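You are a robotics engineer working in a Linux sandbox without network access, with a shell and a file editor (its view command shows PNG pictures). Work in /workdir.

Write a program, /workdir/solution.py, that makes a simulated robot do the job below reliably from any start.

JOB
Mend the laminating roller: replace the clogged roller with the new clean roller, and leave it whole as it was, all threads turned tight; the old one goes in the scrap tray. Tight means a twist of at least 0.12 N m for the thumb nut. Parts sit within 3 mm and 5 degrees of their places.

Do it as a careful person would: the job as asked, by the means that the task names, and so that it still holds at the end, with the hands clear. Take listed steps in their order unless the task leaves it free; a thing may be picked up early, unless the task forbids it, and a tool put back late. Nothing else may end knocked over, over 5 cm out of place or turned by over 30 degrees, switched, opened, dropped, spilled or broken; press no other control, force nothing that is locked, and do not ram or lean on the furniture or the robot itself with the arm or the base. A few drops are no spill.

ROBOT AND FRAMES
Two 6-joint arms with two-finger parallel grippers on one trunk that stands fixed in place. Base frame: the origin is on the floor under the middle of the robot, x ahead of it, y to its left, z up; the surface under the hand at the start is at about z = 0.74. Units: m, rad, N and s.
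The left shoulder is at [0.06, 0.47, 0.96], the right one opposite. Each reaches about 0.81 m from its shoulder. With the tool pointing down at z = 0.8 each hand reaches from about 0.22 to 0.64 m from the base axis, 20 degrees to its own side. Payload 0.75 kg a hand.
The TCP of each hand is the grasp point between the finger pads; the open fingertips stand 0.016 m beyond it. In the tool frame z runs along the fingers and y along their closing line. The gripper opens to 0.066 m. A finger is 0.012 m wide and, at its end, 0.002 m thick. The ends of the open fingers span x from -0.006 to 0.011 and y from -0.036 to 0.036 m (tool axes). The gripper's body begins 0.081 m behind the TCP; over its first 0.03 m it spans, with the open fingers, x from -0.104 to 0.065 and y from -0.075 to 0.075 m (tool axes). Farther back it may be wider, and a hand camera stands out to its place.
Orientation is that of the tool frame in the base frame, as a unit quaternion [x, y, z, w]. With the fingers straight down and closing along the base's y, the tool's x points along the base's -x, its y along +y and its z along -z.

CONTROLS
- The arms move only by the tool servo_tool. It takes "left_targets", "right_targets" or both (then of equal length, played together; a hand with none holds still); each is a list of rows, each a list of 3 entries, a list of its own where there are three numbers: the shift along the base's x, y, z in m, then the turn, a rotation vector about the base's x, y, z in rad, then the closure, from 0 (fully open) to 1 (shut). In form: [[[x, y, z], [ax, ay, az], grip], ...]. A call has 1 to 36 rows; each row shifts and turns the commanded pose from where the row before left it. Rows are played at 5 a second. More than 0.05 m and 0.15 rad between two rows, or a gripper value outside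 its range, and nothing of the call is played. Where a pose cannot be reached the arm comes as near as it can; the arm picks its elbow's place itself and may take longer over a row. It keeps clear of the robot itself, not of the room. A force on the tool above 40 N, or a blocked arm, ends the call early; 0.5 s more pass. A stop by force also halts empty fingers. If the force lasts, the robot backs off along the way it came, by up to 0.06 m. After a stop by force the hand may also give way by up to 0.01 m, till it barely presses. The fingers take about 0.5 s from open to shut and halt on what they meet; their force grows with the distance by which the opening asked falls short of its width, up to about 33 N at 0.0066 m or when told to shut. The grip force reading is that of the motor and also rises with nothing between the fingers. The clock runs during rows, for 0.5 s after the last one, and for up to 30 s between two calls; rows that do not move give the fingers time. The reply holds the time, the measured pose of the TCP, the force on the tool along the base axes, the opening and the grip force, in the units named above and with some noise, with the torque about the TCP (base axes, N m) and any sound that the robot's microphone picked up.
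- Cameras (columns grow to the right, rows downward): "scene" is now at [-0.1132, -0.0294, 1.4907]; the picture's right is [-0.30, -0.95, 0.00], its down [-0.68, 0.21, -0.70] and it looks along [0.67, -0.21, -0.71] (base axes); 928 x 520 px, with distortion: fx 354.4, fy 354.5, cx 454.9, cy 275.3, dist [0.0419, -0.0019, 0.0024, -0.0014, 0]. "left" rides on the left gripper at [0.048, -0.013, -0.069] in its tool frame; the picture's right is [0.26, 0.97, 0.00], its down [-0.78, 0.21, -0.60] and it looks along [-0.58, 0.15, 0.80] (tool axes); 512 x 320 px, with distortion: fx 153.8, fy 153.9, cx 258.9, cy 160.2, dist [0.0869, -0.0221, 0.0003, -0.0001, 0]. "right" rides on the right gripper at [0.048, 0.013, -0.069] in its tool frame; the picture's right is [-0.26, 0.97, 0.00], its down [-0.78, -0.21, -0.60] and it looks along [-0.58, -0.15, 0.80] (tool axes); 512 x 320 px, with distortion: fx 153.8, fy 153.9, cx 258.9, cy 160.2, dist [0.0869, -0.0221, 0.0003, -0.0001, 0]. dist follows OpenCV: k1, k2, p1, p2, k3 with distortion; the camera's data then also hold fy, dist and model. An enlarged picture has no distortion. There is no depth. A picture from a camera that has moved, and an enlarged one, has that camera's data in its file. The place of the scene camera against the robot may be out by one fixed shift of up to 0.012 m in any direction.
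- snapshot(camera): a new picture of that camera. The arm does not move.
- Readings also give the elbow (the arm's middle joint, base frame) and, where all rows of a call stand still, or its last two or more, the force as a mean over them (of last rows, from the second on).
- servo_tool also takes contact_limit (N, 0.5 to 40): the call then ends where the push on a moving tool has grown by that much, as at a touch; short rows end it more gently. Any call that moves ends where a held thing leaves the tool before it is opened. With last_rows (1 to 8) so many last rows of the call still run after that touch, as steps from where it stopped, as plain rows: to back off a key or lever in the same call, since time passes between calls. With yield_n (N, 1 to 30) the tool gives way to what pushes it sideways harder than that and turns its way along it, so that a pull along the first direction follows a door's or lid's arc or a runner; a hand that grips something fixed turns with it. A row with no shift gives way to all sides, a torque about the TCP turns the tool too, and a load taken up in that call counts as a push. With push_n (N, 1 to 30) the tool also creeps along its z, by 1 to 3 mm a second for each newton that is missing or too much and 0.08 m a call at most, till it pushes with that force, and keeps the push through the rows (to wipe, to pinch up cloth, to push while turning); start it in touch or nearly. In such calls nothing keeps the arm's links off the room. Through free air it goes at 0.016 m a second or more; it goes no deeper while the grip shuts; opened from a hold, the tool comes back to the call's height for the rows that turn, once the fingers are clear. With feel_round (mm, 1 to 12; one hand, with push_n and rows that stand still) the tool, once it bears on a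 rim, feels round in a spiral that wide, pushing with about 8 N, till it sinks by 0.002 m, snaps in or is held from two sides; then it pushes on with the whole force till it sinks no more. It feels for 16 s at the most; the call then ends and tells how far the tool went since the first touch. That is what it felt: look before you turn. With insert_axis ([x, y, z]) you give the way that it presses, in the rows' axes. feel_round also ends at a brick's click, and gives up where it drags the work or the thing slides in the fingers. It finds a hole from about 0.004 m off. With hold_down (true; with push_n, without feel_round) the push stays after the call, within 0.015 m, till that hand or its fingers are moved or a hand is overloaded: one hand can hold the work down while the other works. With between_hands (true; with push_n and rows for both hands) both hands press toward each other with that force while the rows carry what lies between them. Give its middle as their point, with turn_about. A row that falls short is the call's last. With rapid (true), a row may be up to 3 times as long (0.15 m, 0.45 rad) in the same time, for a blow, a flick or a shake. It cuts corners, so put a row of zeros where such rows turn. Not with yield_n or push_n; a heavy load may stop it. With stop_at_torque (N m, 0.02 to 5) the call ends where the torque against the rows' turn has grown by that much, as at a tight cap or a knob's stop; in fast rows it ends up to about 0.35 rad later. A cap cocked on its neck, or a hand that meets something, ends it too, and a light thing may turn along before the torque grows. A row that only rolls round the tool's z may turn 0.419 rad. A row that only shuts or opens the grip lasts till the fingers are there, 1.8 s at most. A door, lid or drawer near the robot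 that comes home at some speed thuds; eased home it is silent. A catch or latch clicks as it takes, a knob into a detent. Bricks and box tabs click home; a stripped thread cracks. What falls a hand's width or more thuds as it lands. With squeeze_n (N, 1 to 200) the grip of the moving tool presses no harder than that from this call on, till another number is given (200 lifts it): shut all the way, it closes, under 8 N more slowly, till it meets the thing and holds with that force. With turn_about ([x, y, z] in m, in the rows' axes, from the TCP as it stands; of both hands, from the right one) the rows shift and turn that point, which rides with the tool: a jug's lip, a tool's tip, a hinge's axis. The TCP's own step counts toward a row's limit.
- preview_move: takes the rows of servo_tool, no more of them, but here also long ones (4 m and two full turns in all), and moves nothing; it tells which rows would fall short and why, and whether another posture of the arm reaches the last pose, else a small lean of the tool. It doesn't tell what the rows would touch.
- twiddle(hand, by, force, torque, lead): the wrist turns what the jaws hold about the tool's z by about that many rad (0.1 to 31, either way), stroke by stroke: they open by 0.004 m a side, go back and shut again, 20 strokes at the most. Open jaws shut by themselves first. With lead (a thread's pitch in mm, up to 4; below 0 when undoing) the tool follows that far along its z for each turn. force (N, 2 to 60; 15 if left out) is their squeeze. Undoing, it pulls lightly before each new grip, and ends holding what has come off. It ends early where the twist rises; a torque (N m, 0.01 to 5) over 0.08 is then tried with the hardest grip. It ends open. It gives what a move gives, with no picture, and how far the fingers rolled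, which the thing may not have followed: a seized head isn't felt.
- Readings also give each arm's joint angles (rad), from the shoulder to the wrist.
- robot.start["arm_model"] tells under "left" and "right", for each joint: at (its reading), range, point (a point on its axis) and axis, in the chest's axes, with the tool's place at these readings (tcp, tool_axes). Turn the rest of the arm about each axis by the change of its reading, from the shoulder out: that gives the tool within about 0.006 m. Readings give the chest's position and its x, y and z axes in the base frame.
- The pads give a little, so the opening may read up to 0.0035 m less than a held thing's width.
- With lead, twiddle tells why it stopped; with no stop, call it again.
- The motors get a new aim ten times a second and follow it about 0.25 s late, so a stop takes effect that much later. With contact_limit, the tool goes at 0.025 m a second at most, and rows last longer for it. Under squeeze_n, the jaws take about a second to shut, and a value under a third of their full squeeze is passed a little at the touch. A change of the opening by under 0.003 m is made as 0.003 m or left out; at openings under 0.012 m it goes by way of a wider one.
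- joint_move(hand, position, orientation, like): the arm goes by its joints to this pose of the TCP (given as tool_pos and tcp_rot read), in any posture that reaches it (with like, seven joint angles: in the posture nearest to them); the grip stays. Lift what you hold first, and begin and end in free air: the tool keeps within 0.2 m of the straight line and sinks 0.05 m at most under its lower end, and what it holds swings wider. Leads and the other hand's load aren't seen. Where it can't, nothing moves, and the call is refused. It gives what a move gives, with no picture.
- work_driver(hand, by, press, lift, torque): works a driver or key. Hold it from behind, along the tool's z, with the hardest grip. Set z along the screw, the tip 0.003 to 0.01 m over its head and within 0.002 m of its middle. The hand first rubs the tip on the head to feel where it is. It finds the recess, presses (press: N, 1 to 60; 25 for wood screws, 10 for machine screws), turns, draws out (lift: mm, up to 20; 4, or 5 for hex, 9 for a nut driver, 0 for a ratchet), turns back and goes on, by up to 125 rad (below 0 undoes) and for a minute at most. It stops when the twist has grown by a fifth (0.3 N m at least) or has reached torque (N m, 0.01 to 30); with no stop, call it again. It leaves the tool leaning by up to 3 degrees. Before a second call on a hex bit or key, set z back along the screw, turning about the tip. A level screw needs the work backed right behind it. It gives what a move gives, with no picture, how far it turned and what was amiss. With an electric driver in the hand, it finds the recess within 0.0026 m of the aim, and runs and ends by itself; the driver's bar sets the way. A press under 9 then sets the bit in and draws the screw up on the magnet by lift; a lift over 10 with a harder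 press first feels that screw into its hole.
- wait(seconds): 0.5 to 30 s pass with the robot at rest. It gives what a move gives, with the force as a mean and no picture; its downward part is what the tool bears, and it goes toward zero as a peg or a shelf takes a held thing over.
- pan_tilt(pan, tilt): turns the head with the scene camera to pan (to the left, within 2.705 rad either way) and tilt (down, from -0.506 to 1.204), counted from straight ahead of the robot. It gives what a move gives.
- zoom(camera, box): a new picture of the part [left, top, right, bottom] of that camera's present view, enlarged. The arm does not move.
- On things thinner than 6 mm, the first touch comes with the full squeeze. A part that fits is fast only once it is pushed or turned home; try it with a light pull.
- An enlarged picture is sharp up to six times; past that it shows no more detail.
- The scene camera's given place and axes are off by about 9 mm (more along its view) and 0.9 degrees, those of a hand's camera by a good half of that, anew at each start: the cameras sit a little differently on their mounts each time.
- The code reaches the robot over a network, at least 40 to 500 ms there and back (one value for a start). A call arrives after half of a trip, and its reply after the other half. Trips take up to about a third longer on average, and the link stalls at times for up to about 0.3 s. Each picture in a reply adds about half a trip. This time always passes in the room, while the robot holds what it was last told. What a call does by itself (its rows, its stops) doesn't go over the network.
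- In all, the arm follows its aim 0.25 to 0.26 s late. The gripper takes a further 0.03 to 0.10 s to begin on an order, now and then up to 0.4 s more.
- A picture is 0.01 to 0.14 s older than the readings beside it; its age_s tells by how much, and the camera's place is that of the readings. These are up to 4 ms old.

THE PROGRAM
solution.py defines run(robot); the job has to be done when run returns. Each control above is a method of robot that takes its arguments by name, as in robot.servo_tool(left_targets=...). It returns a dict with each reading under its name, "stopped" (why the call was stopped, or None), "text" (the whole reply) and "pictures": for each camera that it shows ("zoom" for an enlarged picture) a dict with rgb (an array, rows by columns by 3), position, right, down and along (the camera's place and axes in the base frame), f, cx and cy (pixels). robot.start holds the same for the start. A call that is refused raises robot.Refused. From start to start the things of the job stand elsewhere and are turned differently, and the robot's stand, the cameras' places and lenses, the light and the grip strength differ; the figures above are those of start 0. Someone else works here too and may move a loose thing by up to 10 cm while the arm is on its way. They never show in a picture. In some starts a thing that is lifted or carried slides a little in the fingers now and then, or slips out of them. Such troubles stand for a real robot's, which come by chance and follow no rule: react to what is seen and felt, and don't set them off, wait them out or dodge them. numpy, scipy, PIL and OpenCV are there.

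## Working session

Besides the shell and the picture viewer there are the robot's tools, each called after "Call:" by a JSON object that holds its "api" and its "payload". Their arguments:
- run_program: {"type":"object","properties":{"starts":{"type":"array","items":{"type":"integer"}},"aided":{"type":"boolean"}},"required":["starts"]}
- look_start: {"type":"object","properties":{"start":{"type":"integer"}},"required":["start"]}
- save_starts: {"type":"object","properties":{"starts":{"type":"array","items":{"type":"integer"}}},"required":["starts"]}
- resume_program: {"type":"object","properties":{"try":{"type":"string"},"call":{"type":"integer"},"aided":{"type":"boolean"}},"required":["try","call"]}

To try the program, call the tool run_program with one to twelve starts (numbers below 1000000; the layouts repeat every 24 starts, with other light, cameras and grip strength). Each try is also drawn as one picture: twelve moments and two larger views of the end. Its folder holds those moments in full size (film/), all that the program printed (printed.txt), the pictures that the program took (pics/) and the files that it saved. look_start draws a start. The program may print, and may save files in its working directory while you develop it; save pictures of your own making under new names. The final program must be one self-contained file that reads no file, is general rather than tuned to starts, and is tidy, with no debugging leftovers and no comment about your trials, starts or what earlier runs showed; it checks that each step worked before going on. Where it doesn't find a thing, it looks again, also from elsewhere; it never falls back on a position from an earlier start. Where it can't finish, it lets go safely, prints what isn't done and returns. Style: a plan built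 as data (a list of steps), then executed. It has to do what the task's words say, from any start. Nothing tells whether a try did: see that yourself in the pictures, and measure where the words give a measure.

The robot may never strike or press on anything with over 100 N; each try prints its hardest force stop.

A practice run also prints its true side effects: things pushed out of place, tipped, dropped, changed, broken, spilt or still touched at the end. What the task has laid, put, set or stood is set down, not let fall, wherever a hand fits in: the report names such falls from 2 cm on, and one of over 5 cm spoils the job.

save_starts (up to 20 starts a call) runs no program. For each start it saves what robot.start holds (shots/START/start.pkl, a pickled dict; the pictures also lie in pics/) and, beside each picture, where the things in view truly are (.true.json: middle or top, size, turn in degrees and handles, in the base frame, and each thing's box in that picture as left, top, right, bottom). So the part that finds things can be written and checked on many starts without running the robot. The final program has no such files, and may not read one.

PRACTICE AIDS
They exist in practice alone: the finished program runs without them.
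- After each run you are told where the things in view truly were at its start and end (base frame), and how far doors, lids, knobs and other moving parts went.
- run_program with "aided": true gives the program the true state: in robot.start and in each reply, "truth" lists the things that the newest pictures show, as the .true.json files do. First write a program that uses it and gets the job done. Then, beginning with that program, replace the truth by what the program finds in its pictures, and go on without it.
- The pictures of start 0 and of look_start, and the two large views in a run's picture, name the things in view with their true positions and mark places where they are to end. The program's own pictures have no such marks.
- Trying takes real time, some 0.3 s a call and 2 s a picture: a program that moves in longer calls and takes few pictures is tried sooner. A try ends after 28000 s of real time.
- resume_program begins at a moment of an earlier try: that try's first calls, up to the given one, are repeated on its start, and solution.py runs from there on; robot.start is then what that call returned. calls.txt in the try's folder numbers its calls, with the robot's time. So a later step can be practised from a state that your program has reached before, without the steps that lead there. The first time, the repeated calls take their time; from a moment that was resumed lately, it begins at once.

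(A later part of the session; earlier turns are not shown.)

```bash
cd /workdir; cat src/p4_arm.py src/p5_room.py src/p6_planner.py
```

```text
# ------------------------------------------------------------------- the arms

PLAY = np.array([0.006, 0.014, 0.003, 0.002, 0.002, 0.004])     # what friction costs each joint, in rad
WRIST_JOINTS = [2, 3, 4, 5]                                     # these have little play
POSE_WEIGHTS = np.r_[[1 / 0.0002] * 3, [1 / 0.01] * 3]
OPEN, AJAR, SHUT = 0.28, 0.45, 1.0


class Link:
    """The robot's controls, with its newest readings."""

    def __init__(self, robot):
        self.robot, self.state = robot, robot.start

    def __call__(self, control, **arguments):
        try:
            reply = getattr(self.robot, control)(**arguments)
        except self.robot.Refused as refusal:
            raise Trouble(f"{control} was refused: {refusal}") from None
        if "left_tool_pos" in reply:
            self.state = reply
        return reply

    def zoom(self, camera, pixels, size, most):
        """An enlarged picture that takes in these pixels."""
        half = size * np.clip(np.max(np.ptp(pixels, axis=0) / size), 1 / most, 1) / 2
        middle = np.clip((pixels.min(0) + pixels.max(0)) / 2, half, size - half)
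        box = np.round(np.r_[middle - half, middle + half]).astype(int).tolist()
        return self("zoom", camera=camera, box=box)["pictures"]["zoom"]


class Arm:
    """One arm.  Its poses are the motors' readings, set upright by the lean that its camera has seen."""

    def __init__(self, link, hand):
        self.link, self.hand, self.eye = link, hand, Eye(link, hand)
        self.rest = SHOULDER[hand] + [0.27, 0, 0.16]
        self.parked = False
        self.aim = self.read()          # the pose last commanded
        self.closure = 0.0
        self.sag = np.zeros(6)          # the joints' readings less their commands
        self.lean = np.zeros(3)         # from the read to the true tool axes, seen along the arm
        self.offset = np.zeros(3)       # where this hand reads a place, less where the room has it
        self.load = self.hold = None    # the name of what it carries, and how that lies in the tool frame

    def reading(self, name):
        return self.link.state[f"{self.hand}_{name}"]

    def read(self):
        return np.array(self.reading("tool_pos")), Rotation.from_quat(self.reading("tcp_rot")).as_matrix()

    def joints(self):
        return inverse(self.hand, *self.read())

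    def bearing(self, pos):
        out = pos - SHOULDER[self.hand]
        return np.arctan2(out[1], out[0])

    def upright(self, pos):
        return turn(turn_z(self.bearing(pos)) @ self.lean)

    def pose(self):
        pos, rot = self.read()
        return pos, self.upright(pos) @ rot

    def as_read(self, pos, rot):
        return pos, within_reach(self.hand, pos, self.upright(pos).T @ rot)

    def plumb(self, axis):
        """Learn the lean from an axis in the tool frame that is truly vertical."""
        pos, rot = self.read()
        self.lean = turn_z(-self.bearing(pos)) @ turn_vector(turn_between(rot @ axis, Z))

    def park(self):
        """Go to the rest pose by the joints, which also makes the commanded pose known again."""
        pos, rot = self.read()
        rot = tool(0) if rot[2, 2] > -0.9 else rot
        ways = [(self.rest, tool(0))]
        if pos[2] < 1.06 and norm(level(pos - self.rest)) > 0.05:
            ways.insert(0, (at_height(pos, 1.08), within_reach(self.hand, at_height(pos, 1.08), rot)))
        for pos, rot in ways:
            reply = self.link("joint_move", hand=self.hand, position=pos.tolist(),
                              orientation=Rotation.from_matrix(rot).as_quat().tolist())
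            if reply["stopped"]:
                self.aim = self.read()
                raise Trouble(reply["stopped"])
            self.aim = pos, rot
        self.sag = self.joints() - inverse(self.hand, *self.aim)
        self.parked = True

    def play(self, poses, **options):
        """Command these poses one after another."""
        self.parked = False
        for first in range(0, len(poses), 36):
            rows, aim = [], self.aim
            for pos, rot in poses[first:first + 36]:
                rows.append([(pos - aim[0]).tolist(), turn_vector(rot @ aim[1].T).tolist(), self.closure])
                aim = pos, rot
            reply = self.link("servo_tool", **{self.hand + "_targets": rows}, **options)
            self.aim = self.read() if reply["stopped"] else aim
            if self.load and self.reading("gripper_width") < 0.012:
                raise Trouble(f"the {self.load} slipped out of the fingers")
            if reply["stopped"]:
                raise Trouble(reply["stopped"])

    def play_joints(self, path):
        poses, last = [], inverse(self.hand, *self.aim)
        for q in path:
            (p0, r0), (p1, r1) = forward(self.hand, last), forward(self.hand, q)
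            count = int(max(norm(p1 - p0) / 0.04, norm(turn_vector(r1 @ r0.T)) / 0.125)) + 1
            poses += [forward(self.hand, last + (q - last) * (i + 1) / count) for i in range(count)]
            last = q
        self.play(poses)

    def follow(self, poses, learn=True):
        """Follow poses given as read, leading each joint by its play, and end with the joints relaxed."""
        path = np.array([inverse(self.hand, *self.aim)] + [inverse(self.hand, *pose) - self.sag for pose in poses])
        lead = np.clip(np.diff(path, axis=0) / 0.0005, -1, 1) * PLAY
        self.play_joints([*(path[1:] + lead), path[-1] + lead[-1], path[-1] + lead[-1], path[-1]])
        if learn:
            self.sag = self.joints() - path[-1]

    def line(self, start, end, step=0.02):
        """Poses on the straight line between two poses given as read, eased at both ends."""
        (p0, r0), (p1, r1) = start, end
        q0, q1 = inverse(self.hand, p0, r0), inverse(self.hand, p1, r1)
        swing = turn_vector(r1 @ r0.T)
        by_joints = norm(swing) > 0.3 or abs(q1[5] - q0[5]) > 1.5
        count = int(max(norm(p1 - p0) / step, norm(swing) / 0.085, np.abs(q1 - q0).max() / 0.085)) + 2
        poses = []
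        for t in np.arange(1, count + 1) / count:
            t -= 0.4 * np.sin(2 * np.pi * t) / (2 * np.pi)
            pos = p0 + (p1 - p0) * t
            rot = forward(self.hand, q0 + (q1 - q0) * t)[1] if by_joints else turn(swing * t) @ r0
            poses.append((pos, within_reach(self.hand, pos, rot)))
        return poses

    def expected(self):
        return forward(self.hand, inverse(self.hand, *self.aim) + self.sag)

    def move(self, pos, rot, step=0.02, learn=True):
        self.follow(self.line(self.expected(), self.as_read(pos, rot), step), learn)

    def joint_step(self, error, joints):
        slope = jacobian(self.hand, self.joints())
        step = np.zeros(6)
        step[joints] = np.linalg.lstsq(slope[:, joints] * POSE_WEIGHTS[:, None], error * POSE_WEIGHTS, rcond=None)[0]
        return step, norm((slope @ step - error)[3:])

    def settle(self, pos, rot, within=0.001):
        """Creep up on a pose, by the elbow and wrist alone where they can do it."""
        pos, rot = self.as_read(pos, rot)
        wiggle = np.r_[0, 0, 0, 0, 0, 0.05]
        for _ in range(12):
            now, axes = self.read()
            error = np.r_[pos - now, turn_vector(rot @ axes.T)]
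            if norm(error[:2]) < within and abs(error[2]) < 0.0015 and norm(error[3:]) < 0.02:
                break
            for more in ([], [0], [1], [0, 1]):
                step, slant = self.joint_step(error, more + WRIST_JOINTS)
                if slant < 0.015:
                    break
            q = inverse(self.hand, *self.aim) + step * (0.8 if norm(error[:3]) > 0.003 else 0.55)
            kick = q + 0.75 * np.clip(step / 0.001, -1, 1) * PLAY
            self.play_joints([kick + wiggle, kick - wiggle] + [kick] * bool(more) + [q])
        self.sag = self.joints() - inverse(self.hand, *self.aim)

    def nudge(self, shift):
        """A short shift by the elbow and wrist alone."""
        step = self.joint_step(np.r_[shift, 0, 0, 0], WRIST_JOINTS)[0]
        q = inverse(self.hand, *self.aim)
        self.play_joints([q + step / 2, q + step])

    def push(self, shift):
        """Shift the command, whether or not the hand can follow."""
        pos, rot = self.aim
        self.play([(pos + shift * t, rot) for t in (0.33, 0.66, 1, 1, 1)])

    def roll(self, angle, advance=0.0):
        """Turn about the tool's z, going forward along it by advance."""
        pos, rot = self.aim
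        count = int(abs(angle) / 0.4) + 1
        self.play([(pos + rot[:, 2] * advance * t, rot @ turn_z(angle * t)) for t in np.arange(1, count + 1) / count])

    def jaws(self, closure):
        if closure < SHUT:
            self.load = None
        self.closure = closure
        self.play([self.aim] * 4)

    def gripping(self):
        return self.closure == SHUT and 0.018 < self.reading("gripper_width") < 0.029


# ------------------------------------------------------------------ the bench

Box = namedtuple("Box", "middle yaw size")      # stands on the bench; size is length, width, height
STAND = np.array([0.070, 0.060, 0.012])
LEAFLET_LEAN = 0.36                             # how far the leaflet recedes for each metre of height
LEAFLET_TOP = 1.01
CELLS = grid(np.arange(0.15, 0.8, 0.01), span(0.55, 0.01), [TABLE])


def standing(place, length, floor=TABLE):
    return Part(at_height(place, floor + length), Z)


def lying(middle, yaw, length, floor=TABLE):
    return Part(at_height(middle, floor + RADIUS) + heading(yaw) * length / 2, heading(yaw))


class Room:
    """Where things are on the bench, as the scene camera shows them."""

    def __init__(self):
        self.axle = self.handle = self.leaflet = self.tray = self.stand = None
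        self.parts = {}                                 # name -> Part, for those not in a hand
        self.mounted = set()                            # those that are on the axle
        self.green = np.zeros(len(CELLS), bool)         # cells last seen as bare bench
        self.bench = np.empty((0, 1, 2), np.float32)    # the bench's outline
        self.view = None

    def search(self, evidence, shape, width, yaws=(0,), allowed=lambda place: True):
        """The best score, place and yaw of the solid shape(place, yaw) in the evidence."""
        view = self.view
        level_z = shape(np.zeros(3), 0).mean(0)[2]
        pixels = int(width * view.scale(view.on_level(np.array(view.hidden.shape[::-1]) / 2, level_z)))
        blobs = cv2.blur(evidence, (pixels, pixels)) - 0.5 * cv2.blur(evidence, (3 * pixels, 3 * pixels))
        best, tried = (-1.0, None, 0.0), 0
        for _ in range(40):
            _, peak, _, seed = cv2.minMaxLoc(blobs)
            if peak < 0 or tried == 6:
                break
            cv2.circle(blobs, seed, pixels, -2, -1)
            place = view.on_level(np.array(seed), level_z)
            if not allowed(place):
                continue
            tried += 1
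            step = np.pi / len(yaws)
            options = yaws
            for reach in (int(0.04 * view.scale(place)), 8, 4):
                (score, shift), yaw = max(((view.match(evidence, shape(place, a), reach), a) for a in options),
                                          key=lambda found: found[0][0])
                place = view.on_level(view.project(place) + shift, level_z)
                step /= 3
                options = yaw + span(2 * step, step) if len(yaws) > 1 else yaws
            if score > best[0] and allowed(place):
                best = (score, place, yaw)
        return best

    def find_frame(self):
        """Find the axle by the clogged roller and its nut, and the way the handle runs from it."""
        view = self.view
        brass = view.evidence("brass")

        def has_nut(place):
            return view.match(brass, cylinder(standing(place, NUT_TOP - TABLE), 0.01), 25)[0] > 0.4

        score, place, _ = self.search(view.evidence("resin", "brass"),
                                      lambda p, _: cylinder(standing(p, NUT_TOP - TABLE), NUT_TOP - SEAT), 0.024)
        if score < 0.5 or not has_nut(place):
            raise Trouble("the laminating roller is not in view")
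        self.axle = at_height(place, 0)
        red = view.evidence("red")
        self.handle = max(span(np.pi, 0.03), key=lambda a: view.match(
            red, cylinder(Part(self.axle + 0.19 * heading(a) + 0.802 * Z, heading(a)), 0.115), 2)[0])
        self.mount(NUT)
        self.mount(OLD)

    def find_leaflet(self):
        """Find the foot line of the leaflet, which stands behind the work."""
        view = self.view
        paper = view.evidence("paper")
        lines = grid(self.axle[0] + np.arange(0.06, 0.35, 0.003), span(0.4, 0.02))
        normals = np.array([heading(a) for a in lines[:, 1]])
        feet = np.c_[lines[:, 0], np.full(len(lines), self.axle[1]), np.full(len(lines), TABLE)]
        points = feet[:, None] + span(0.15, 0.005)[None, :, None] * np.cross(Z, normals)[:, None]
        scores = sum(view.sample(paper, view.project(points + d * normals[:, None])).mean(1) * np.sign(d)
                     for d in (-0.03, -0.015, -0.004, 0.004, 0.015, 0.03)) / 6
        best = np.argmax(scores)
        if scores[best] > 0.35:
            self.leaflet = (feet[best], normals[best])

    def find_bench(self):
        view = self.view
        pixels = view.project(CELLS)
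        bare = view.sample(cv2.erode(view.evidence("bench"), np.ones((5, 5))), pixels) > 0
        self.green = np.where(view.shows(pixels), bare, self.green)
        corners = CELLS[self.green][:, None, :2].astype(np.float32)
        self.bench = cv2.convexHull(np.vstack([self.bench, corners]))

    def left_edge(self):
        return self.bench[..., 1].max()

    def on_bench(self, place):
        if self.leaflet and (place - self.leaflet[0]) @ self.leaflet[1] > 0:
            return False
        return cv2.pointPolygonTest(self.bench, (float(place[0]), float(place[1])), True) > -0.01

    def in_tray(self, place):
        return self.tray is not None and all(
            np.abs(turn_z(-self.tray.yaw) @ (place - self.tray.middle))[:2] < TRAY[:2] / 2 - 0.005)

    def find_box(self, colour, size, width):
        score, place, yaw = self.search(self.view.evidence(colour), lambda p, a: block(p, a, size), width,
                                        np.arange(12) * np.pi / 12, self.on_bench)
        return Box(at_height(place, TABLE), yaw, size) if score > 0.4 else None

    def shows_bore(self, part):
        """How plainly a dark hole shows in the middle of the part's top, from 0 to 1."""
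        centres = part.top + grid(span(0.004, 0.001), span(0.003, 0.001), [0])
        ring = np.array([np.zeros(3)] + [0.007 * heading(a) for a in np.arange(8) * np.pi / 4])
        shades = self.view.sample(self.view.image, self.view.project(centres[:, None] + ring)).mean(2)
        return np.clip((np.percentile(shades[:, 1:], 25, axis=1) - shades[:, 0]).max() / 0.1, 0, 1)

    def find_part(self, name):
        """A loose part, standing or lying, or None."""
        colour, length = KINDS[name]
        evidence = self.view.evidence(colour)
        score, place, _ = self.search(evidence, lambda p, _: cylinder(standing(p, length), length), 0.02,
                                      allowed=self.on_bench)
        up = standing(place, length) if score > 0.4 else None
        if name == NUT:
            return up
        flat, middle, yaw = self.search(evidence, lambda p, a: cylinder(lying(p, a, length), length), 0.02,
                                        np.arange(12) * np.pi / 12, self.on_bench)
        if up and score + 0.2 * self.shows_bore(up) > flat + 0.1:
            return up
        return lying(middle, yaw, length) if flat > 0.4 else up

    def on_axle(self, name):
        """Whether the picture shows this part on the axle."""
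        colour, length = KINDS[name]
        seat = self.seat(name)
        return self.view.match(self.view.evidence(colour), cylinder(seat, length),
                               int(0.008 * self.view.scale(seat.top)))[0] > 0.5

    def seat(self, name):
        return Part(self.axle + NUT_TOP * Z, Z) if name == NUT else standing(self.axle, ROLLER_LENGTH, SEAT)

    def mount(self, name):
        self.mounted.add(name)
        self.parts[name] = self.seat(name)

    def forget(self, name):
        self.mounted.discard(name)
        self.parts.pop(name, None)

    def shift(self, by):
        self.axle = self.axle + by
        self.bench = self.bench + by[:2].astype(np.float32)
        self.parts = {name: moved(part, by) for name, part in self.parts.items()}
        self.leaflet = self.leaflet and (self.leaflet[0] + by, self.leaflet[1])
        self.tray, self.stand = (box and box._replace(middle=box.middle + by) for box in (self.tray, self.stand))

    def update(self, view, held=None):
        """Take in a new picture.  What it does not show keeps its last place; the names seen are returned."""
        self.view = view
        if self.axle is None:
            self.find_frame()
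        self.find_bench()
        self.find_leaflet()
        for name in self.mounted:
            view.hide(cylinder(self.parts[name], KINDS[name].length), 2)
        self.tray = self.find_box("tray", TRAY, 0.09) or self.tray
        self.stand = self.find_box("resin", STAND, 0.05) or self.stand
        if self.stand:
            view.hide(block(*self.stand), 2)
        seen = set(self.mounted)
        for name in set(KINDS) - self.mounted - {held}:
            part = self.find_part(name)
            if part:
                self.parts[name] = part
                seen.add(name)
        return seen


# ------------------------------------------------------------------- planning

def lattice(x, y, z):
    """Points all over the faces of a box given in millimetres."""
    axes = [np.linspace(a, b, int((b - a) / 16) + 2) for a, b in (x, y, z)]
    points = grid(*axes)
    return points[np.any((points == points.min(0)) | (points == points.max(0)), 1)] / 1000


def finger_points():
    sections = [(15, -1, 9, 2), (3, -5, 11, 7), (-10, -9, 15, 13), (-25, -14, 20, 17), (-42, -20, 25, 22),
                (-60, -25, 31, 22)]
    return np.array([[x, side * (24 + y), z] for z, back, front, thick in sections
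                     for x, y, side in product((back, front), (0, thick), (-1, 1))]) / 1000


FINGER_POINTS = finger_points()
BODY_POINTS = np.vstack([lattice((-33, 33), (-76, 76), (-108, -78)), lattice((44, 67), (-24, 24), (-98, -74)),
                         lattice((-112, -60), (-22, 22), (-143, -102)), lattice((-35, 35), (-35, 35), (-235, -108))])
HAND_POINTS = np.vstack([FINGER_POINTS, BODY_POINTS])
# Wire, handle and vice as boxes, in mm from the axle: along the handle, across it, and their height.
FRAME = [(0, 46, -3, 3, 21), (41, 76, -3, 3, 67), (75, 190, -12, 12, 75), (108, 162, -28, 30, 80),
         (110, 162, -50, 0, 66), (92, 176, -62, 50, 16), (120, 150, -85, 0, 42), (95, 185, -82, -70, 40)]
TRANSIT = 0.93      # the TCP's least height between two places of work

Stance = namedtuple("Stance", "score pos rot part")
NUT_HOLD = Part(np.array([0.001, 0, 0.004]), -Z)


def roller_hold(tilt, tip=0.002, depth=0.030):
    """A roller gripped at this depth under its top, with its axis at this angle to the fingers."""
    axis = np.array([-np.sin(tilt), 0, -np.cos(tilt)])
    return Part(np.array([0.002, 0, tip]) + depth * axis, axis)


STANDING_HOLDS = [roller_hold(tilt) for tilt in (0.6, 0.45, 0.75, 0.9)]
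CRAMPED_HOLDS = [roller_hold(tilt, 0.008, 0.016) for tilt in (0.1, 0.35, 0.6, 0.85, 1.05)]
LYING_HOLDS = [roller_hold(tilt, 0.008) for tilt in (0.9, -0.9, 1.0, -1.0, 1.3, -1.3)]
NUT_HOLDS = [NUT_HOLD] + [Part(np.array([0.004, 0, 0.012]) + 0.008 * hold.axis, hold.axis) for hold in STANDING_HOLDS]


def holds_for(name, part):
    return NUT_HOLDS if name == NUT else STANDING_HOLDS + CRAMPED_HOLDS if is_standing(part) else LYING_HOLDS


def alike(hold, other, slant):
    return hold.axis @ other.axis > np.cos(slant) and norm(hold.top - other.top) < 0.004 + 0.04 * slant


def is_standing(part):
    return abs(part.axis[2]) > 0.7


def frame(axis, side):
    side = unit(side - (side @ axis) * axis)
    return np.c_[axis, side, np.cross(axis, side)]


def pose_for(hold, part, side):
    """The tool pose in which the held part lies on this one, with the jaws closing along side."""
    rot = frame(part.axis, side) @ frame(hold.axis, Y).T
    return part.top - rot @ hold.top, rot


def way_out(rot):
    """From a grip to the place where the hand waits and looks."""
    return 0.035 * Z - rot[:, 2] * (0.015 + 0.045 * min(norm(rot[:2, 2]), 0.56))


class Space:
    """The solid things on the bench, for keeping the hand clear of them."""

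    def __init__(self, room, without=(), at_axle=False):
        boxes = []
        for start, end, right, left, top in FRAME if at_axle else FRAME + [(-13, 13, -13, 13, 120)]:
            middle = room.axle + turn_z(room.handle) @ [start + end, right + left, 0] / 2000
            boxes.append(Box(middle, room.handle, np.array([end - start, left - right, top]) / 1000))
        if room.tray:
            middle, yaw, size = room.tray
            for wall in ([1, 0, 0], [-1, 0, 0], [0, 1, 0], [0, -1, 0]):
                boxes.append(Box(middle + turn_z(yaw) @ (wall * size / 2), yaw, np.where(wall, 0.004, size)))
        if room.stand:
            boxes += [room.stand, Box(room.stand.middle, 0, (0.008, 0.008, 0.031))]
        for name, part in room.parts.items():
            if name not in without and name not in room.mounted:
                length = KINDS[name].length
                size = (0.025, 0.025, length + 0.004) if is_standing(part) else (length, 0.025, 0.028)
                boxes.append(Box(below_top(part, length / 2), np.arctan2(part.axis[1], part.axis[0]), size))
        # Whatever stands beyond the bench's left edge is taken to be as tall as a tool chest.
        boxes.append(Box(np.array([room.axle[0] + 0.35, room.left_edge() + 0.34, 0]), 0, (1.0, 0.6, 0.23)))
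        self.middles = np.array([box.middle[:2] for box in boxes])
        self.turns = np.array([turn_z(box.yaw)[:2, :2] for box in boxes])
        self.sizes = np.array([box.size for box in boxes])
        self.leaflet = room.leaflet

    def distances(self, points):
        local = np.abs((points[None, :, :2] - self.middles[:, None]) @ self.turns) - self.sizes[:, None, :2] / 2
        over = points[None, :, 2] - TABLE - self.sizes[:, 2:]
        nearest = np.sqrt((np.maximum(local, 0) ** 2).sum(2) + np.maximum(over, 0) ** 2).min(0)
        if self.leaflet:
            ahead = (self.leaflet[0] - points) @ self.leaflet[1] + LEAFLET_LEAN * (points[:, 2] - TABLE)
            nearest = np.minimum(nearest, np.maximum(ahead, points[:, 2] - LEAFLET_TOP))
        return nearest

    def clearance(self, pos, rot):
        points = pos + HAND_POINTS @ rot.T
        heights = points[:, 2] - TABLE
        heights[:len(FINGER_POINTS)] *= 6       # fingertips have to come close to the bench
        return min(self.distances(points).min(), heights.min())

    def rate(self, hand, pos, rot, lift=0.0):
        """How good a pose is for gripping or setting down, or None where it will not do."""
        waiting = pos + way_out(rot)
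        stretch = max(norm(wrist(hand, p, rot)) for p in (pos, pos + lift * Z))
        q = inverse(hand, pos, rot)
        if stretch > WRIST_REACH - 0.006 or abs(q[3]) > 1.7 or not 0.35 < q[4] < 1.95 or abs(q[5]) > 2.7:
            return None
        room = min(self.clearance(p, rot) for p in (pos, waiting, at_height(waiting, TRANSIT)))
        if room < 0.003:
            return None
        return (2 * min(room / 0.025, 1) - 0.6 * q[3] ** 2 - 0.1 * q[5] ** 2
                - 25 * max(stretch - 0.57, 0) - 2 * max(0.6 - q[4], 0))

    def stance(self, hand, hold, parts, lift=0.0):
        """The best tool pose that puts the held part on one of these, or None."""
        found = []
        for rank, part in enumerate(parts):
            if is_standing(part):
                sides = [heading(a) for a in np.arange(32) * np.pi / 16]
            else:
                sides = [sign * unit(np.cross(Z, part.axis)) for sign in (1, -1)]
            for side in sides:
                pos, rot = pose_for(hold, part, side)
                score = self.rate(hand, pos, rot, lift) if rot[2, 2] < 0 else None
                if score is not None:
                    found.append(Stance(score - 0.03 * rank, pos, rot, part))
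        return max(found, key=lambda stance: stance.score, default=None)


def ends_of(name, part):
    """The ways in which a part can be taken: a lying roller has two ends that may become its top."""
    if is_standing(part):
        return [part]
    return [part, Part(below_top(part, KINDS[name].length), -part.axis)]


def free_spots(room, name, side):
    """Places where a part can stand on bare bench, those in front of the axle first."""
    green = room.green.reshape(len(np.unique(CELLS[:, 0])), -1).astype(np.uint8)
    spots = CELLS.reshape(*green.shape, 3)[::2, ::2][cv2.erode(green, np.ones((7, 7)))[::2, ::2] > 0]
    spots = spots[Space(room, without=[name]).distances(spots) > 0.045]
    order = np.argsort(norm(level(spots - room.axle) - [-0.1, 0.03 * side, 0], axis=1))
    return [standing(spot, KINDS[name].length) for spot in spots[order[:40]]]


def tray_spots(room, upright):
    """Places in the tray for a roller, standing or lying, the middle first."""
    middle, yaw, _ = room.tray
    steps = [(0, 0), (0.02, 0), (-0.02, 0), (0, 0.012), (0, -0.012)]
    if upright:
        return [standing(middle + turn_z(yaw) @ [x, y, 0], ROLLER_LENGTH, TRAY_FLOOR) for x, y in steps]
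    return [lying(middle, yaw + a, ROLLER_LENGTH, TRAY_FLOOR) for a in (0, np.pi, 0.4, -0.4, np.pi + 0.4, np.pi - 0.4)]
```

```bash
cd /workdir; sed -n 1,330p src/p7_job.py
```

```text
# -------------------------------------------------------------------- the job

STROKE = 2.6            # the wrist turns the nut from this angle on one side to the same on the other
PITCH = 0.001
TIGHT = 0.2             # twist beyond that of the freely running nut, in N m
TRIES = 5


def side_of(arm):
    return 1 if arm.hand == "left" else -1


class Job:
    def __init__(self, robot):
        self.link = Link(robot)
        self.arms = [Arm(self.link, hand) for hand in SHOULDER]
        self.room = Room()
        self.camera = None                  # the scene camera's whole view
        self.camera_shift = np.zeros(3)     # from its given to its true place
        self.nut_arm = self.thread = self.nut_lean = None
        self.roller_arm = self.roller_hold = self.roller_side = self.roller_lean = self.axle_tip = None

    # -- looking

    def face(self, pan):
        self.link("pan_tilt", pan=pan, tilt=0.88)
        picture = self.link("snapshot", camera="scene")["pictures"]["scene"]
        self.camera = self.scene_view(picture, bench_colour(picture["rgb"]))

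    def scene_view(self, picture, bench):
        axes = np.array([picture["right"], picture["down"], picture["along"]])
        view = View(picture, picture["position"] + self.camera_shift, axes, bench)
        for arm in self.arms:
            pos, rot = arm.pose()
            joints = [pos - 0.11 * rot[:, 2], pos - 0.21 * rot[:, 2], np.array(arm.reading("elbow")), SHOULDER[arm.hand]]
            solids = [cylinder(Part(a, unit(a - b)), norm(a - b), 0.045) for a, b in zip(joints, joints[1:])]
            solids += [pos + points @ rot.T for points in (FINGER_POINTS, BODY_POINTS)]
            if arm.load:
                solids.append(cylinder(moved(arm.hold, pos, rot), KINDS[arm.load].length))
            for solid in solids:
                view.hide(solid, 0.016 * view.scale(pos))
        return view

    def picture(self, aside=0.0):
        """An enlarged view of the bench round the work, or as far as this to its left."""
        focus = np.array([0.45, 0, 0]) if self.room.axle is None else self.room.axle
        corners = focus + aside * Y + np.array([[x, y, z] for x, z in ((-0.21, TABLE), (0.24, 0.83)) for y in (-0.33, 0.33)])
        size = np.array(self.camera.hidden.shape[::-1])
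        return self.scene_view(self.link.zoom("scene", self.camera.project(corners), size, 6), self.camera.bench)

    def look(self, aside=0.0):
        carrier = self.carrier()
        return self.room.update(self.picture(aside), carrier and carrier.load)

    def look_from_above(self, arm, place):
        """Look at the bench round a place through a hand's camera."""
        rot = tool(arm.bearing(place), 0.0)
        self.travel(self.use(arm), at_height(place - 0.2 * heading(arm.bearing(place)), 1.02), rot)
        self.calibrate(arm)
        pos, rot = arm.pose()
        view = arm.eye.without_fingers(arm.eye.view(rot.T @ (at_height(place, TABLE) - pos), 0.13))
        view.place, view.axes = pos - arm.offset + rot @ view.place, view.axes @ rot.T
        return self.room.update(view)

    def find(self, name):
        """Make sure that a loose part's place is known, looking from elsewhere where it is not in view."""
        if name in self.look() or name in self.room.parts:
            return
        for arm in self.arms:
            self.park(arm)
        if any(name in self.look(aside) for aside in (0, -0.3)):
            return
        for arm, step in product(self.arms, ([0.08, 0, 0], [-0.08, 0.12, 0], [0.08, 0.15, 0])):
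            if name in self.look_from_above(arm, self.room.axle + np.array(step) * [1, side_of(arm), 0]):
                return
        raise Trouble(f"the {name} is nowhere to be seen")

    def calibrate(self, arm):
        for _ in range(4):
            if not arm.eye.calibrated:
                arm.eye.calibrate()
            if arm.eye.calibrated:
                return
            pos, rot = arm.pose()
            arm.move(pos + 0.02 * Z - 0.03 * heading(arm.bearing(pos)), rot)
        raise Trouble(f"the {arm.hand} camera does not show the fingers plainly")

    def sight(self, arm, looks, guess, doubt, plumb=False, **options):
        """Measure a part with the hand's camera; with plumb it is known to stand upright."""
        pos, rot = arm.pose()
        seen = arm.eye.measure(looks, moved(guess, -rot.T @ pos, rot.T), doubt, **options)
        if seen and plumb:
            arm.plumb(seen.axis)
        return seen and moved(seen, *arm.pose())

    def regard(self, arm, fine=False):
        """Measure how the carried part lies in the fingers."""
        looks = LOOKS[arm.load]
        hold = (arm.eye.measure(looks, arm.hold, 0.005, fine=fine and arm.load != NUT)
                or arm.eye.measure(looks, arm.hold, 0.015, swings=grid([0], span(0.75, 0.15), [0])))
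        if hold is None and fine:
            raise Trouble(f"the {arm.load} does not show in the fingers")
        arm.hold = hold or arm.hold

    # -- moving about

    def carrier(self):
        return next((arm for arm in self.arms if arm.load), None)

    def use(self, arm):
        for other in self.arms:
            if other is not arm:
                self.park(other)
        return arm

    def park(self, arm):
        if not arm.parked:
            self.travel(arm, arm.rest, tool(0))
            arm.park()

    def travel(self, arm, pos, rot):
        """Go up, over and down to a pose, as high as the things on the way demand."""
        here, axes = arm.pose()
        if norm(level(pos - here)) > 0.04 or norm(turn_vector(rot @ axes.T)) > 0.4:
            space = Space(self.room)
            for height in (TRANSIT, 0.97, 1.02, 1.08):
                ends = [(at_height(p, max(p[2], height)), r) for p, r in ((here, axes), (pos, rot))]
                way = arm.line(*(arm.as_read(*end) for end in ends))
                if min(space.clearance(p - arm.offset, arm.upright(p) @ r) for p, r in way) > 0.025:
                    break
            if ends[0][0][2] > here[2] + 0.005:
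                arm.move(*ends[0])
            arm.move(*ends[1])
        arm.move(pos, rot)

    def lower(self, arm, pos, rot):
        """Lower the carried part until something bears it; give how far above pos that was."""
        for height in np.arange(0.006, -0.022, -0.003):
            arm.move(pos + height * Z, rot, learn=False)
            above = arm.pose()[0][2] - pos[2]
            if above - height > 0.005:
                arm.move(pos + (above - 0.002) * Z, rot, learn=False)
                return above
        raise Trouble(f"nothing bears the {arm.load}")

    def let_go(self, arm):
        arm.jaws(OPEN)
        pos, rot = arm.pose()
        arm.move(pos + way_out(rot), rot)

    # -- picking up and setting down

    def grip(self, arm, name, hold, stance):
        """Close the fingers on a part, steering by the hand's camera; give the part as it was last seen."""
        self.use(arm).jaws(OPEN)
        part, side = moved(stance.part, arm.offset), stance.rot[:, 1]
        pos, rot = pose_for(hold, part, side)
        self.travel(arm, pos + way_out(rot), rot)
        self.calibrate(arm)
        upright = is_standing(part)
        for doubt, back in ((0.025, 0.45), (0.008, 0.1), (0.004, 0)):
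            swings = np.outer([0] if upright else span(8 * doubt, 0.1), rot[2])
            part = self.sight(arm, LOOKS[name], part, doubt, upright and name != NUT, swings=swings)
            if part is None:
                if name not in self.room.mounted:
                    self.room.forget(name)
                raise Trouble(f"the {name} is not where it was")
            pos, rot = pose_for(hold, Part(part.top, Z if upright else part.axis), side)
            arm.move(pos + back * way_out(rot), rot) if back else arm.settle(pos, rot, 0.0015)
        arm.jaws(SHUT)
        if not arm.gripping():
            raise Trouble(f"the fingers missed the {name}")
        arm.offset[2] = part.top[2] - stance.part.top[2]
        arm.load, arm.hold = name, hold
        self.room.forget(name)
        return part

    def place(self, arm, goals):
        """Set the carried part down on the best of goals(), which are looked at again from close by."""
        name, waiting = arm.load, None
        for _ in range(4):
            stance = Space(self.room).stance(arm.hand, arm.hold, goals())
            if stance is None:
                raise Trouble(f"the {arm.hand} hand cannot set the {name} down there")
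            pos, rot = stance.pos + arm.offset, stance.rot
            there = waiting is not None and norm(pos + way_out(rot) - waiting) < 0.035
            waiting = pos + way_out(rot)
            self.travel(arm, waiting, rot)
            if there:
                break
            self.look()
            self.regard(arm)
        arm.move(pos + 0.012 * Z, rot)
        if self.lower(arm, pos, rot) > 0.011:
            raise Trouble(f"the {name} met something on its way down")
        self.let_go(arm)
        self.room.parts[name] = stance.part

    def spots(self, arm, name, fit=lambda spot: True):
        """A few free places that this arm can set its load down on, and that are fit."""
        space, found = Space(self.room, without=[name]), []
        for spot in free_spots(self.room, name, side_of(arm)):
            if len(found) < 5 and space.stance(arm.hand, arm.hold, [spot]) and fit(spot):
                found.append(spot)
        return found

    def fetch(self, name, merit):
        """Get a loose part into a grip that merit(arm, hold) rates, by way of the bench if need be."""
        for _ in range(3):
            arm = self.carrier()
            if arm is None:
                self.find(name)
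                arm = self.pick(name, merit)
            if merit(arm, arm.hold) is not None:
                return arm
            good = [(other.hand, hold) for other, hold in product(self.arms, holds_for(name, Part(Z, Z)))
                    if merit(other, hold) is not None]
            space = Space(self.room)
            self.place(arm, lambda: self.spots(arm, name, lambda spot: any(
                space.stance(hand, hold, [spot]) for hand, hold in good)))
        raise Trouble(f"there is no good grip on the {name}")

    def pick(self, name, merit):
        part, space = self.room.parts[name], Space(self.room, without=[name])
        choices = []
        for arm, hold in product(self.arms, holds_for(name, part)):
            stance = space.stance(arm.hand, hold, ends_of(name, part))
            worth = stance and merit(arm, hold)
            if stance and worth is None:
                halfway = space.stance(arm.hand, hold, free_spots(self.room, name, side_of(arm))[::8])
                worth = halfway and halfway.score - 10
            if worth is not None:
                choices.append((stance.score + worth, arm, hold, stance))
        if not choices:
            raise Trouble(f"no hand can get at the {name}")
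        _, arm, hold, stance = max(choices, key=lambda choice: choice[0])
        self.grip(arm, name, hold, stance)
        pos, rot = arm.pose()
        arm.move(pos + 0.05 * Z, rot)
        self.regard(arm)
        return arm

    # -- work at the axle

    def feel_down(self, arm, pos, depth):
        """Sink to this depth under pos in short steps.  Give None, or the place where something stopped it."""
        lag, step = 0.0, 0.002
        now = touch = arm.pose()[0]
        while now[2] > pos[2] - depth:
            arm.nudge(0.5 * level(pos - now) - step * Z)
            before, now = now, arm.pose()[0]
            lag = max(lag + step - (before[2] - now[2]), 0)
            if before[2] > pos[2]:
                touch = now
            if lag > 0.0055:
                return touch
        return None

    def feed(self, arm, tip, side, depth):
        """Put the carried part's bore over the axle's tip, trying round about it until the part sinks."""
        length = KINDS[arm.load].length
        spots = grid(span(0.007, 0.0005), span(0.007, 0.0005), [0])
        chance = 1 / (1 + (spots ** 2).sum(1) / 0.0025 ** 2) ** 3
        catches = norm(spots[:, None] - spots[None], axis=2) < 0.0013
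        pos, rot = pose_for(arm.hold, Part(tip + length * Z, Z), side)
        self.travel(arm, pos + 0.02 * Z, rot)
        hold = None
        for attempt in range(24):
            if attempt % 4 == 0 or hold is None:
                self.regard(arm, fine=True)
                if hold and not alike(arm.hold, hold, 0.3):
                    raise Trouble(f"the {arm.load} has turned in the fingers")
                hold = hold or arm.hold
            centre, rot = pose_for(arm.hold, Part(tip + length * Z, Z), side)
            pos = centre + spots[np.argmax(catches @ chance)]
            arm.move(pos + 0.005 * Z, rot, step=0.006)
            arm.settle(pos + 0.005 * Z, rot, 0.0008)
            touch = self.feel_down(arm, pos, depth)
            if touch is None:
                self.regard(arm, fine=True)
                foot = below_top(moved(arm.hold, *arm.pose()), length)
                if foot[2] < tip[2] - depth + 0.0015 and norm(level(foot - tip)) < 0.009:
                    return
                touch = arm.pose()[0]
            chance *= 1 - 0.8 * np.exp(-(norm(level(centre + spots - touch), axis=1) / 0.0015) ** 4)
            arm.move(at_height(pos, centre[2] + 0.008), rot, step=0.006)
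        raise Trouble(f"the {arm.load} does not go on the axle")

    def nut_pose(self, nut, end):
        """The tool pose that grips the nut at one end of the wrist's stroke."""
        side = (tool(self.nut_arm.bearing(self.room.axle)) @ turn_z(end * STROKE))[:, 1]
        return pose_for(NUT_HOLD, Part(nut.top, Z), side)

    def reach_nut(self):
        """Bring the open fingers round the nut on the axle."""
        arm = self.use(self.nut_arm)
        arm.lean = self.nut_lean
        arm.jaws(OPEN)
        pos, rot = self.nut_pose(self.thread, -1)
        if norm(arm.pose()[0] - pos) > 0.015:
            self.travel(arm, pos + 0.03 * Z, rot)
        nut = self.sight(arm, LOOKS[NUT], moved(self.thread, 0.003 * Z), 0.008)
        if nut is None:
            raise Trouble("the nut does not show on the axle")
        arm.move(*self.nut_pose(nut, -1))
        return nut

    def regrip_nut(self, nut, end):
        """Swing the open fingers to one end of the stroke and shut them on the nut; give the nut as seen."""
        arm = self.nut_arm
        arm.jaws(AJAR)
        arm.roll(inverse(arm.hand, *arm.as_read(*self.nut_pose(nut, end)))[5] - arm.joints()[5])
        nut = self.sight(arm, LOOKS[NUT], Part(nut.top, Z), 0.005, lean=0.02) or nut
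        arm.settle(*self.nut_pose(nut, end))
        arm.jaws(SHUT)
        if not arm.gripping():
            raise Trouble("the fingers missed the nut")
        return nut

    def unscrew(self, nut):
        """Undo the nut stroke by stroke, until a light pull lifts it off."""
        arm = self.nut_arm
        for _ in range(14):
            nut = self.regrip_nut(nut, 1)
            arm.roll(-2 * STROKE)
            pos, rot = arm.pose()
            arm.push(0.014 * Z)
            if arm.pose()[0][2] > pos[2] + 0.005:
                arm.push(0.008 * Z)
                if arm.pose()[0][2] > pos[2] + 0.011:
```

```bash
cd /workdir; sed -n 331,600p src/p7_job.py; cat src/debug.py
```

```text
                    arm.load, arm.hold = NUT, NUT_HOLD
                    self.room.forget(NUT)
                    arm.move(pos + 0.04 * Z, rot)
                    return self.regard(arm)
                arm.push(-0.008 * Z)
            arm.push(-0.0132 * Z)
        raise Trouble("the nut does not come off")

    def drive_nut(self, gap, running):
        """One stroke of screwing on, slower as the twist rises.  True once the nut is tight."""
        arm, turned, pressed = self.nut_arm, 0.0, 0.0
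        step = quick = 1.3 if gap > 0.0025 else 0.26
        while turned + step < 2 * STROKE + 0.01:
            arm.roll(step, advance=step * PITCH / (2 * np.pi))
            turned += step
            twist = arm.reading("moment")[2]
            extra = twist - np.median(running)
            pressed = pressed + step if extra > 0.14 and step < quick else 0.0
            if extra > TIGHT or pressed > 0.5:
                return True
            if extra < 0.06:
                running.append(twist)
            step = quick if extra < 0.06 else 0.05
        return False

    # -- the steps of the plan

    def survey(self):
        for arm in self.arms:
            arm.park()
            arm.closure = OPEN
            arm.play([arm.aim] * 2, squeeze_n=200)
            arm.parked = True
        for pan in (0.0, -0.4, 0.4):
            try:
                self.face(pan)
                self.look()
            except Trouble:
                continue
            if self.room.tray:
                return
        raise Trouble("the laminating roller and the scrap tray are not both in view")

    def measure_thread(self):
        arm = self.nut_arm = min(self.arms, key=lambda arm: norm(SHOULDER[arm.hand] - self.room.axle))
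        nut = self.room.seat(NUT)
        pos, rot = self.nut_pose(nut, 0)
        self.travel(arm, pos + 0.05 * Z, rot)
        self.calibrate(arm)
        for doubt, above in ((0.035, 0.03), (0.008, 0.006), (0.004, 0)):
            swings = grid(span(2 * doubt, 0.06), span(2 * doubt, 0.06), [0])
            nut = self.sight(arm, NUT_ON_ROLLER, nut, doubt, plumb=True, swings=swings)
            if nut is None:
                raise Trouble("the hand's camera does not show the nut")
            if above:
                pos, rot = self.nut_pose(nut, -1)
                arm.move(pos + above * Z, rot)
        self.thread, self.nut_lean = nut, arm.lean
        arm.offset = (nut.top[2] - NUT_TOP) * Z
        error = level(nut.top - self.room.axle)
        self.camera_shift += error
        self.camera.place = self.camera.place + error
        self.room.shift(error)

    def take_nut_off(self):
        if NUT in self.room.mounted:
            self.unscrew(self.reach_nut())
        if self.nut_arm.load:
            self.look()
            self.place(self.nut_arm, lambda: self.spots(self.nut_arm, NUT))

    def tray_merit(self, arm, hold):
        stance = Space(self.room, without=[OLD]).stance(arm.hand, hold, self.tray_goals(hold))
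        return stance and stance.score

    def tray_goals(self, hold):
        return tray_spots(self.room, upright=0 < -hold.axis[0] < 0.8)

    def pull_old_roller_off(self):
        """Pull the roller off with a grip that also suits the clean one, noting where it leaves the axle."""
        if OLD not in self.room.mounted:
            return
        self.look()
        choices = []
        for arm, hold in product(self.arms, STANDING_HOLDS):
            stance = Space(self.room, at_axle=True).stance(arm.hand, hold, [self.room.seat(OLD)], lift=0.1)
            if stance:
                clean = self.room.parts.get(NEW)
                pick = clean and is_standing(clean) and Space(self.room, [NEW]).stance(arm.hand, hold, [clean])
                later = [-3 if merit is None else merit for merit in (pick.score if pick else None, self.tray_merit(arm, hold))]
                choices.append((stance.score + 0.5 * sum(later) - abs(hold.axis[0] + 0.53), arm, hold, stance))
        if not choices:
            raise Trouble("no hand can get at the clogged roller")
        _, arm, hold, stance = max(choices, key=lambda choice: choice[0])
        seated = self.grip(arm, OLD, hold, stance)
        arm.offset = seated.top - stance.part.top
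        self.regard(arm, fine=True)
        arm.plumb(arm.hold.axis)
        pos, rot = arm.pose()
        tip_height = moved(arm.hold, pos, rot).top[2] + AXLE_TIP - SEAT - ROLLER_LENGTH
        self.roller_arm, self.roller_hold, self.roller_side, self.roller_lean = arm, hold, rot[:, 1], arm.lean
        self.axle_tip = at_height(seated.top, tip_height)
        for rise in (0.025, 0.05, 0.072):
            arm.move(pos + rise * Z, rot, step=0.006)
            if arm.pose()[0][2] < pos[2] + rise - 0.012:
                arm.jaws(OPEN)
                self.room.mount(OLD)
                raise Trouble("the clogged roller sticks on the axle")
        self.regard(arm, fine=True)
        self.axle_tip = at_height(below_top(moved(arm.hold, *arm.pose()), ROLLER_LENGTH), tip_height)
        arm.move(pos + 0.11 * Z, rot, step=0.006)

    def old_roller_in_tray(self):
        part = self.room.parts.get(OLD)
        return part is not None and self.room.in_tray(below_top(part, ROLLER_LENGTH / 2))

    def scrap_old_roller(self):
        if not self.carrier():
            self.find(OLD)
        if not self.old_roller_in_tray():
            arm = self.fetch(OLD, self.tray_merit)
            self.place(arm, lambda: self.tray_goals(arm.hold))
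            self.look()
        if not self.old_roller_in_tray():
            raise Trouble("the clogged roller is not in the tray")

    def put_clean_roller_on(self):
        arm = self.roller_arm
        seat = Part(self.axle_tip + (SEAT + ROLLER_LENGTH - AXLE_TIP) * Z, Z)
        if NEW not in self.room.mounted:
            self.fetch(NEW, lambda other, hold: 0 if other is arm and alike(hold, self.roller_hold, 0.13) else None)
            arm.lean = self.roller_lean
            self.feed(arm, self.axle_tip, self.roller_side, 0.006)
            start, rot = arm.pose()
            pos = at_height(start, seat.top[2] - (rot @ arm.hold.top)[2])
            for height in np.linspace(start[2] - pos[2], 0.009, 5)[1:]:
                arm.move(pos + height * Z, rot, step=0.005, learn=False)
                if arm.pose()[0][2] > pos[2] + height + 0.012:
                    raise Trouble("the clean roller sticks on the axle")
            self.lower(arm, pos, rot)
            self.room.mount(NEW)
            self.let_go(arm)
        self.use(arm).lean = self.roller_lean
        pos, rot = pose_for(self.roller_hold, seat, self.roller_side)
        self.travel(arm, pos + way_out(rot), rot)
        seen = self.sight(arm, LOOKS[NEW], seat, 0.01)
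        if seen is None or norm(seen.top - seat.top) > 0.01:
            self.room.forget(NEW)
            raise Trouble("the clean roller does not show on its seat")

    def screw_nut_on(self):
        arm = self.nut_arm
        if NUT in self.room.mounted:
            nut = self.regrip_nut(self.reach_nut(), -1)
        else:
            self.fetch(NUT, lambda other, hold: 0 if other is arm and alike(hold, NUT_HOLD, 0.2) else None)
            arm.lean = self.nut_lean
            tip = self.thread.top + (AXLE_TIP - NUT_TOP) * Z
            self.feed(arm, tip, self.nut_pose(self.thread, -1)[1][:, 1], 0.003)
            nut = moved(arm.hold, *arm.pose())
            arm.load = None
            self.room.mount(NUT)
        running = [0.07]
        for stroke in range(16):
            gap = nut.top[2] - self.thread.top[2]
            if gap > 0.004:
                arm.push(-0.004 * Z)
            tight = self.drive_nut(gap, running)
            arm.jaws(AJAR)
            if gap > 0.004:
                arm.push(0.004 * Z)
            nut = self.regrip_nut(nut, -1) if not tight else self.sight(arm, LOOKS[NUT], nut, 0.005, lean=0.02) or nut
            gap = nut.top[2] - self.thread.top[2]
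            if tight and gap < 0.0025:
                return self.let_go(arm)
            if tight or stroke >= 5 and gap > 0.005:
                self.unscrew(nut)
                raise Trouble("the nut did not run down its thread")
        raise Trouble("the nut does not come tight")

    def clear_and_check(self):
        for arm in self.arms:
            self.park(arm)
        self.look()
        if not self.old_roller_in_tray():
            self.scrap_old_roller()
            for arm in self.arms:
                self.park(arm)

    # -- when a step fails

    def recover(self):
        """Let go of what is not being carried, withdraw, and see what has become of a part that slipped."""
        for arm in self.arms:
            lost = arm.load if not arm.gripping() else None
            if arm.load and not lost:
                pos, rot = arm.pose()
                arm.move(at_height(pos, max(pos[2], TRANSIT)), rot, step=0.008)
                self.regard(arm)
            elif not arm.parked and self.room.axle is not None:
                self.let_go(arm)
                self.park(arm)
            if lost:
                self.room.view = self.picture()
                self.room.mount(lost) if self.room.on_axle(lost) else self.room.forget(lost)

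    def give_up(self):
        arm = self.carrier()
        if arm:
            self.place(arm, lambda: self.spots(arm, arm.load))
        self.recover()


PLAN = [
    ("look over the bench", Job.survey),
    ("measure the nut on the axle", Job.measure_thread),
    ("unscrew the thumb nut and lay it aside", Job.take_nut_off),
    ("pull the clogged roller off the axle", Job.pull_old_roller_off),
    ("set the clogged roller down in the scrap tray", Job.scrap_old_roller),
    ("slide the clean roller on the axle", Job.put_clean_roller_on),
    ("screw the thumb nut on and tighten it", Job.screw_nut_on),
    ("clear the hands and check the work", Job.clear_and_check),
]


def attempt(action, job):
    """Carry out an action; True if it worked."""
    try:
        action(job)
        return True
    except Trouble as trouble:
        print(f"Trouble: {trouble}.")
        return False


def carry_out(action, job):
    for _ in range(TRIES):
        if attempt(action, job):
            return True
        attempt(Job.recover, job) or attempt(Job.recover, job)
    return False


def run(robot):
    job = Job(robot)
    for index, (_, action) in enumerate(PLAN):
        if not carry_out(action, job):
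            attempt(Job.give_up, job)
            print("Not done: " + "; ".join(title for title, _ in PLAN[index:]) + ".")
            return
    print("Done: the clean roller is on, its nut is tight and the clogged roller is in the scrap tray.")


# ======================================================================= DEBUG
import pickle as _pk, time as _time, traceback as _tb, sys as _sys
np.set_printoptions(precision=1, suppress=True, linewidth=200)
_S = dict(calls=0, fits=0, log=None, job=None)
def _log(*a):
    if _S['log'] is None: _S['log'] = open('log.txt', 'w')
    print(*a, file=_S['log'], flush=True)
def _say(*a):
    print(*a); _log('##', *a)
_call = Link.__call__
def _c(self, control, **k):
    r = _call(self, control, **k); _S['calls'] += 1
    h = 'left' if 'left_targets' in k else 'right' if 'right_targets' in k else k.get('hand')
    if h:
        f = [x.name for x in _tb.extract_stack()[:-1] if x.name not in ('play', 'play_joints', 'follow', '_w', '<lambda>')][-2:]
        _log(_S['calls'], '%.0f' % r['clock'], h[0], '/'.join(f), np.array(r[h+'_tool_pos'])*1000, 'F', r[h+'_ft_force'], 'Mz', r[h+'_moment'][2], 'w', r[h+'_gripper_width'], r['stopped'] or '',
             [l for l in r['text'].split('\n') if any(w in l for w in ('sound', 'heard', 'crack', 'thud', 'click'))] or '')
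    return r
Link.__call__ = _c
_meas = Eye.measure; _view = Eye.view; _fit = fit_outline
def _v(self, *a, **k):
    v = _view(self, *a, **k); _S.setdefault('views', []).append(v); return v
Eye.view = _v
def fit_outline(*a):
    r = _fit(*a); _S.setdefault('agree', {})[r[0].top.tobytes()] = r[1]; return r
def _m(self, looks, guess, doubt, **k):
    _S['views'] = []; _S['agree'] = {}; r = _meas(self, looks, guess, doubt, **k); _S['fits'] += 1; n = _S['fits']
    _pk.dump(dict(pics=[dict(rgb=v.rgb, f=v.f, cx=v.centre[0], cy=v.centre[1]) for v in _S['views']], place=self.place, axes=self.axes, bench=self.bench, hand=self.hand,
                  width=self.width(), colours=looks.colours, guess=tuple(guess), doubt=doubt, k=k, r=r and tuple(r)), open(f'fit{n:03d}.pkl', 'wb'))
    _log('  fit', n, looks.colours, 'off', r and (r.top-guess.top)*1000, 'top', r and r.top*1000, 'axis', r and r.axis*57.3, 'foot', r and below_top(r, .075 if looks.length > .01 else .014)*1000, 'agree %.2f' % (_S['agree'].get(r.top.tobytes(), 0) if r else 0))
    return r
Eye.measure = _m
_cal = Eye.calibrate
def _k(self):
    r = _cal(self); _log('  calib', self.hand, '%.2f' % r, self.place*1000); return r
Eye.calibrate = _k
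_upd = Room.update
def _u(self, view, held=None):
    _S['looks'] = _S.get('looks', 0)+1
    _pk.dump(dict(rgb=view.rgb, f=view.f, cx=view.centre[0], cy=view.centre[1], place=view.place, axes=view.axes, bench=view.bench, hidden=view.hidden.copy()), open(f"look{_S['looks']:02d}.pkl", 'wb'))
    r = _upd(self, view, held)
    _log('  look', _S['looks'], 'axle', self.axle[:2]*1000, 'tray', self.tray and self.tray.middle[:2]*1000, 'stand', self.stand and self.stand.middle[:2]*1000,
         {n[:5]+('' if n in r else '?'): (below_top(p, KINDS[n].length/2)*1000).round().tolist() for n, p in self.parts.items() if n not in self.mounted})
    return r
Room.update = _u
def _wrap(name, show):
    f = getattr(Job, name)
    def _w(self, *a, **k):
        _log('>', name); r = f(self, *a, **k); m = show(self, a, r)
        if m: _log('  <', name, *m)
        return r
    setattr(Job, name, _w)
_wrap('sight', lambda s, a, r: r and (r.top*1000, 'lean', a[0].lean*57.3))
_wrap('feel_down', lambda s, a, r: ('aim', a[1]*1000, 'touch', None if r is None else (r-a[1])*1000, 'end', (a[0].pose()[0]-a[1])*1000))
_wrap('lower', lambda s, a, r: ('above %.1f' % (r*1000),))
_wrap('grip', lambda s, a, r: (a[0].hand, a[1], 'tilt %.2f' % np.arcsin(-a[2].axis[0]), 'score %.2f' % a[3].score, 'q', a[0].joints()*57.3, 'offset', a[0].offset*1000))
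_fd = Job.feel_down
def _f(self, *a): _S['hops'] = _S.get('hops', 0)+1; return _fd(self, *a)
Job.feel_down = _f
_feed = Job.feed
def _fe(self, arm, tip, side, depth):
    _S['hops'] = 0; _feed(self, arm, tip, side, depth)
    _say('  fed', arm.load, 'hops', _S['hops'], 'foot-tip', (below_top(moved(arm.hold, *arm.pose()), KINDS[arm.load].length)-tip)*1000)
Job.feed = _fe
def attempt(action, job):
    try:
        action(job); return True
    except Trouble as t:
        _say('TROUBLE in', action.__name__, 'call', _S['calls'], ':', t); return False
def run(robot):
    t0 = _time.time(); first = 0
    if RESUME:
        d = _pk.load(open('/workdir/runs/%s/step%d.pkl' % RESUME, 'rb')); first = RESUME[1]
        job = _thaw(d['job']); job.link.robot = robot; _S['calls'] = d['calls']
    else: job = Job(robot)
    for index, (title, action) in list(enumerate(PLAN))[first:]:
        job.link.robot = None; _pk.dump(dict(job=_freeze(job), calls=_S['calls']), open(f'step{index}.pkl', 'wb')); job.link.robot = robot
        _log('#### step', index, title, 'call', _S['calls'])
        if index == STOP: return
        try: ok = carry_out(action, job)
        except Exception: _say(_tb.format_exc()); return
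        if not ok:
            attempt(Job.give_up, job); _say('NOT DONE', title); return
    _say('DONE', 'calls', _S['calls'], 'sim %.0f' % job.link.state['clock'], 'real %.0f' % (_time.time()-t0))
import io as _io
class _P(_pk.Pickler):
    def persistent_id(self, o):
        return o.__name__ if isinstance(o, type) and globals().get(o.__name__) is o and o.__module__ == Job.__module__ else None
class _U(_pk.Unpickler):
    def persistent_load(self, n): return globals()[n]
def _freeze(o):
    b = _io.BytesIO(); _P(b).dump(o); return b.getvalue()
def _thaw(b): return _U(_io.BytesIO(b)).load()
```

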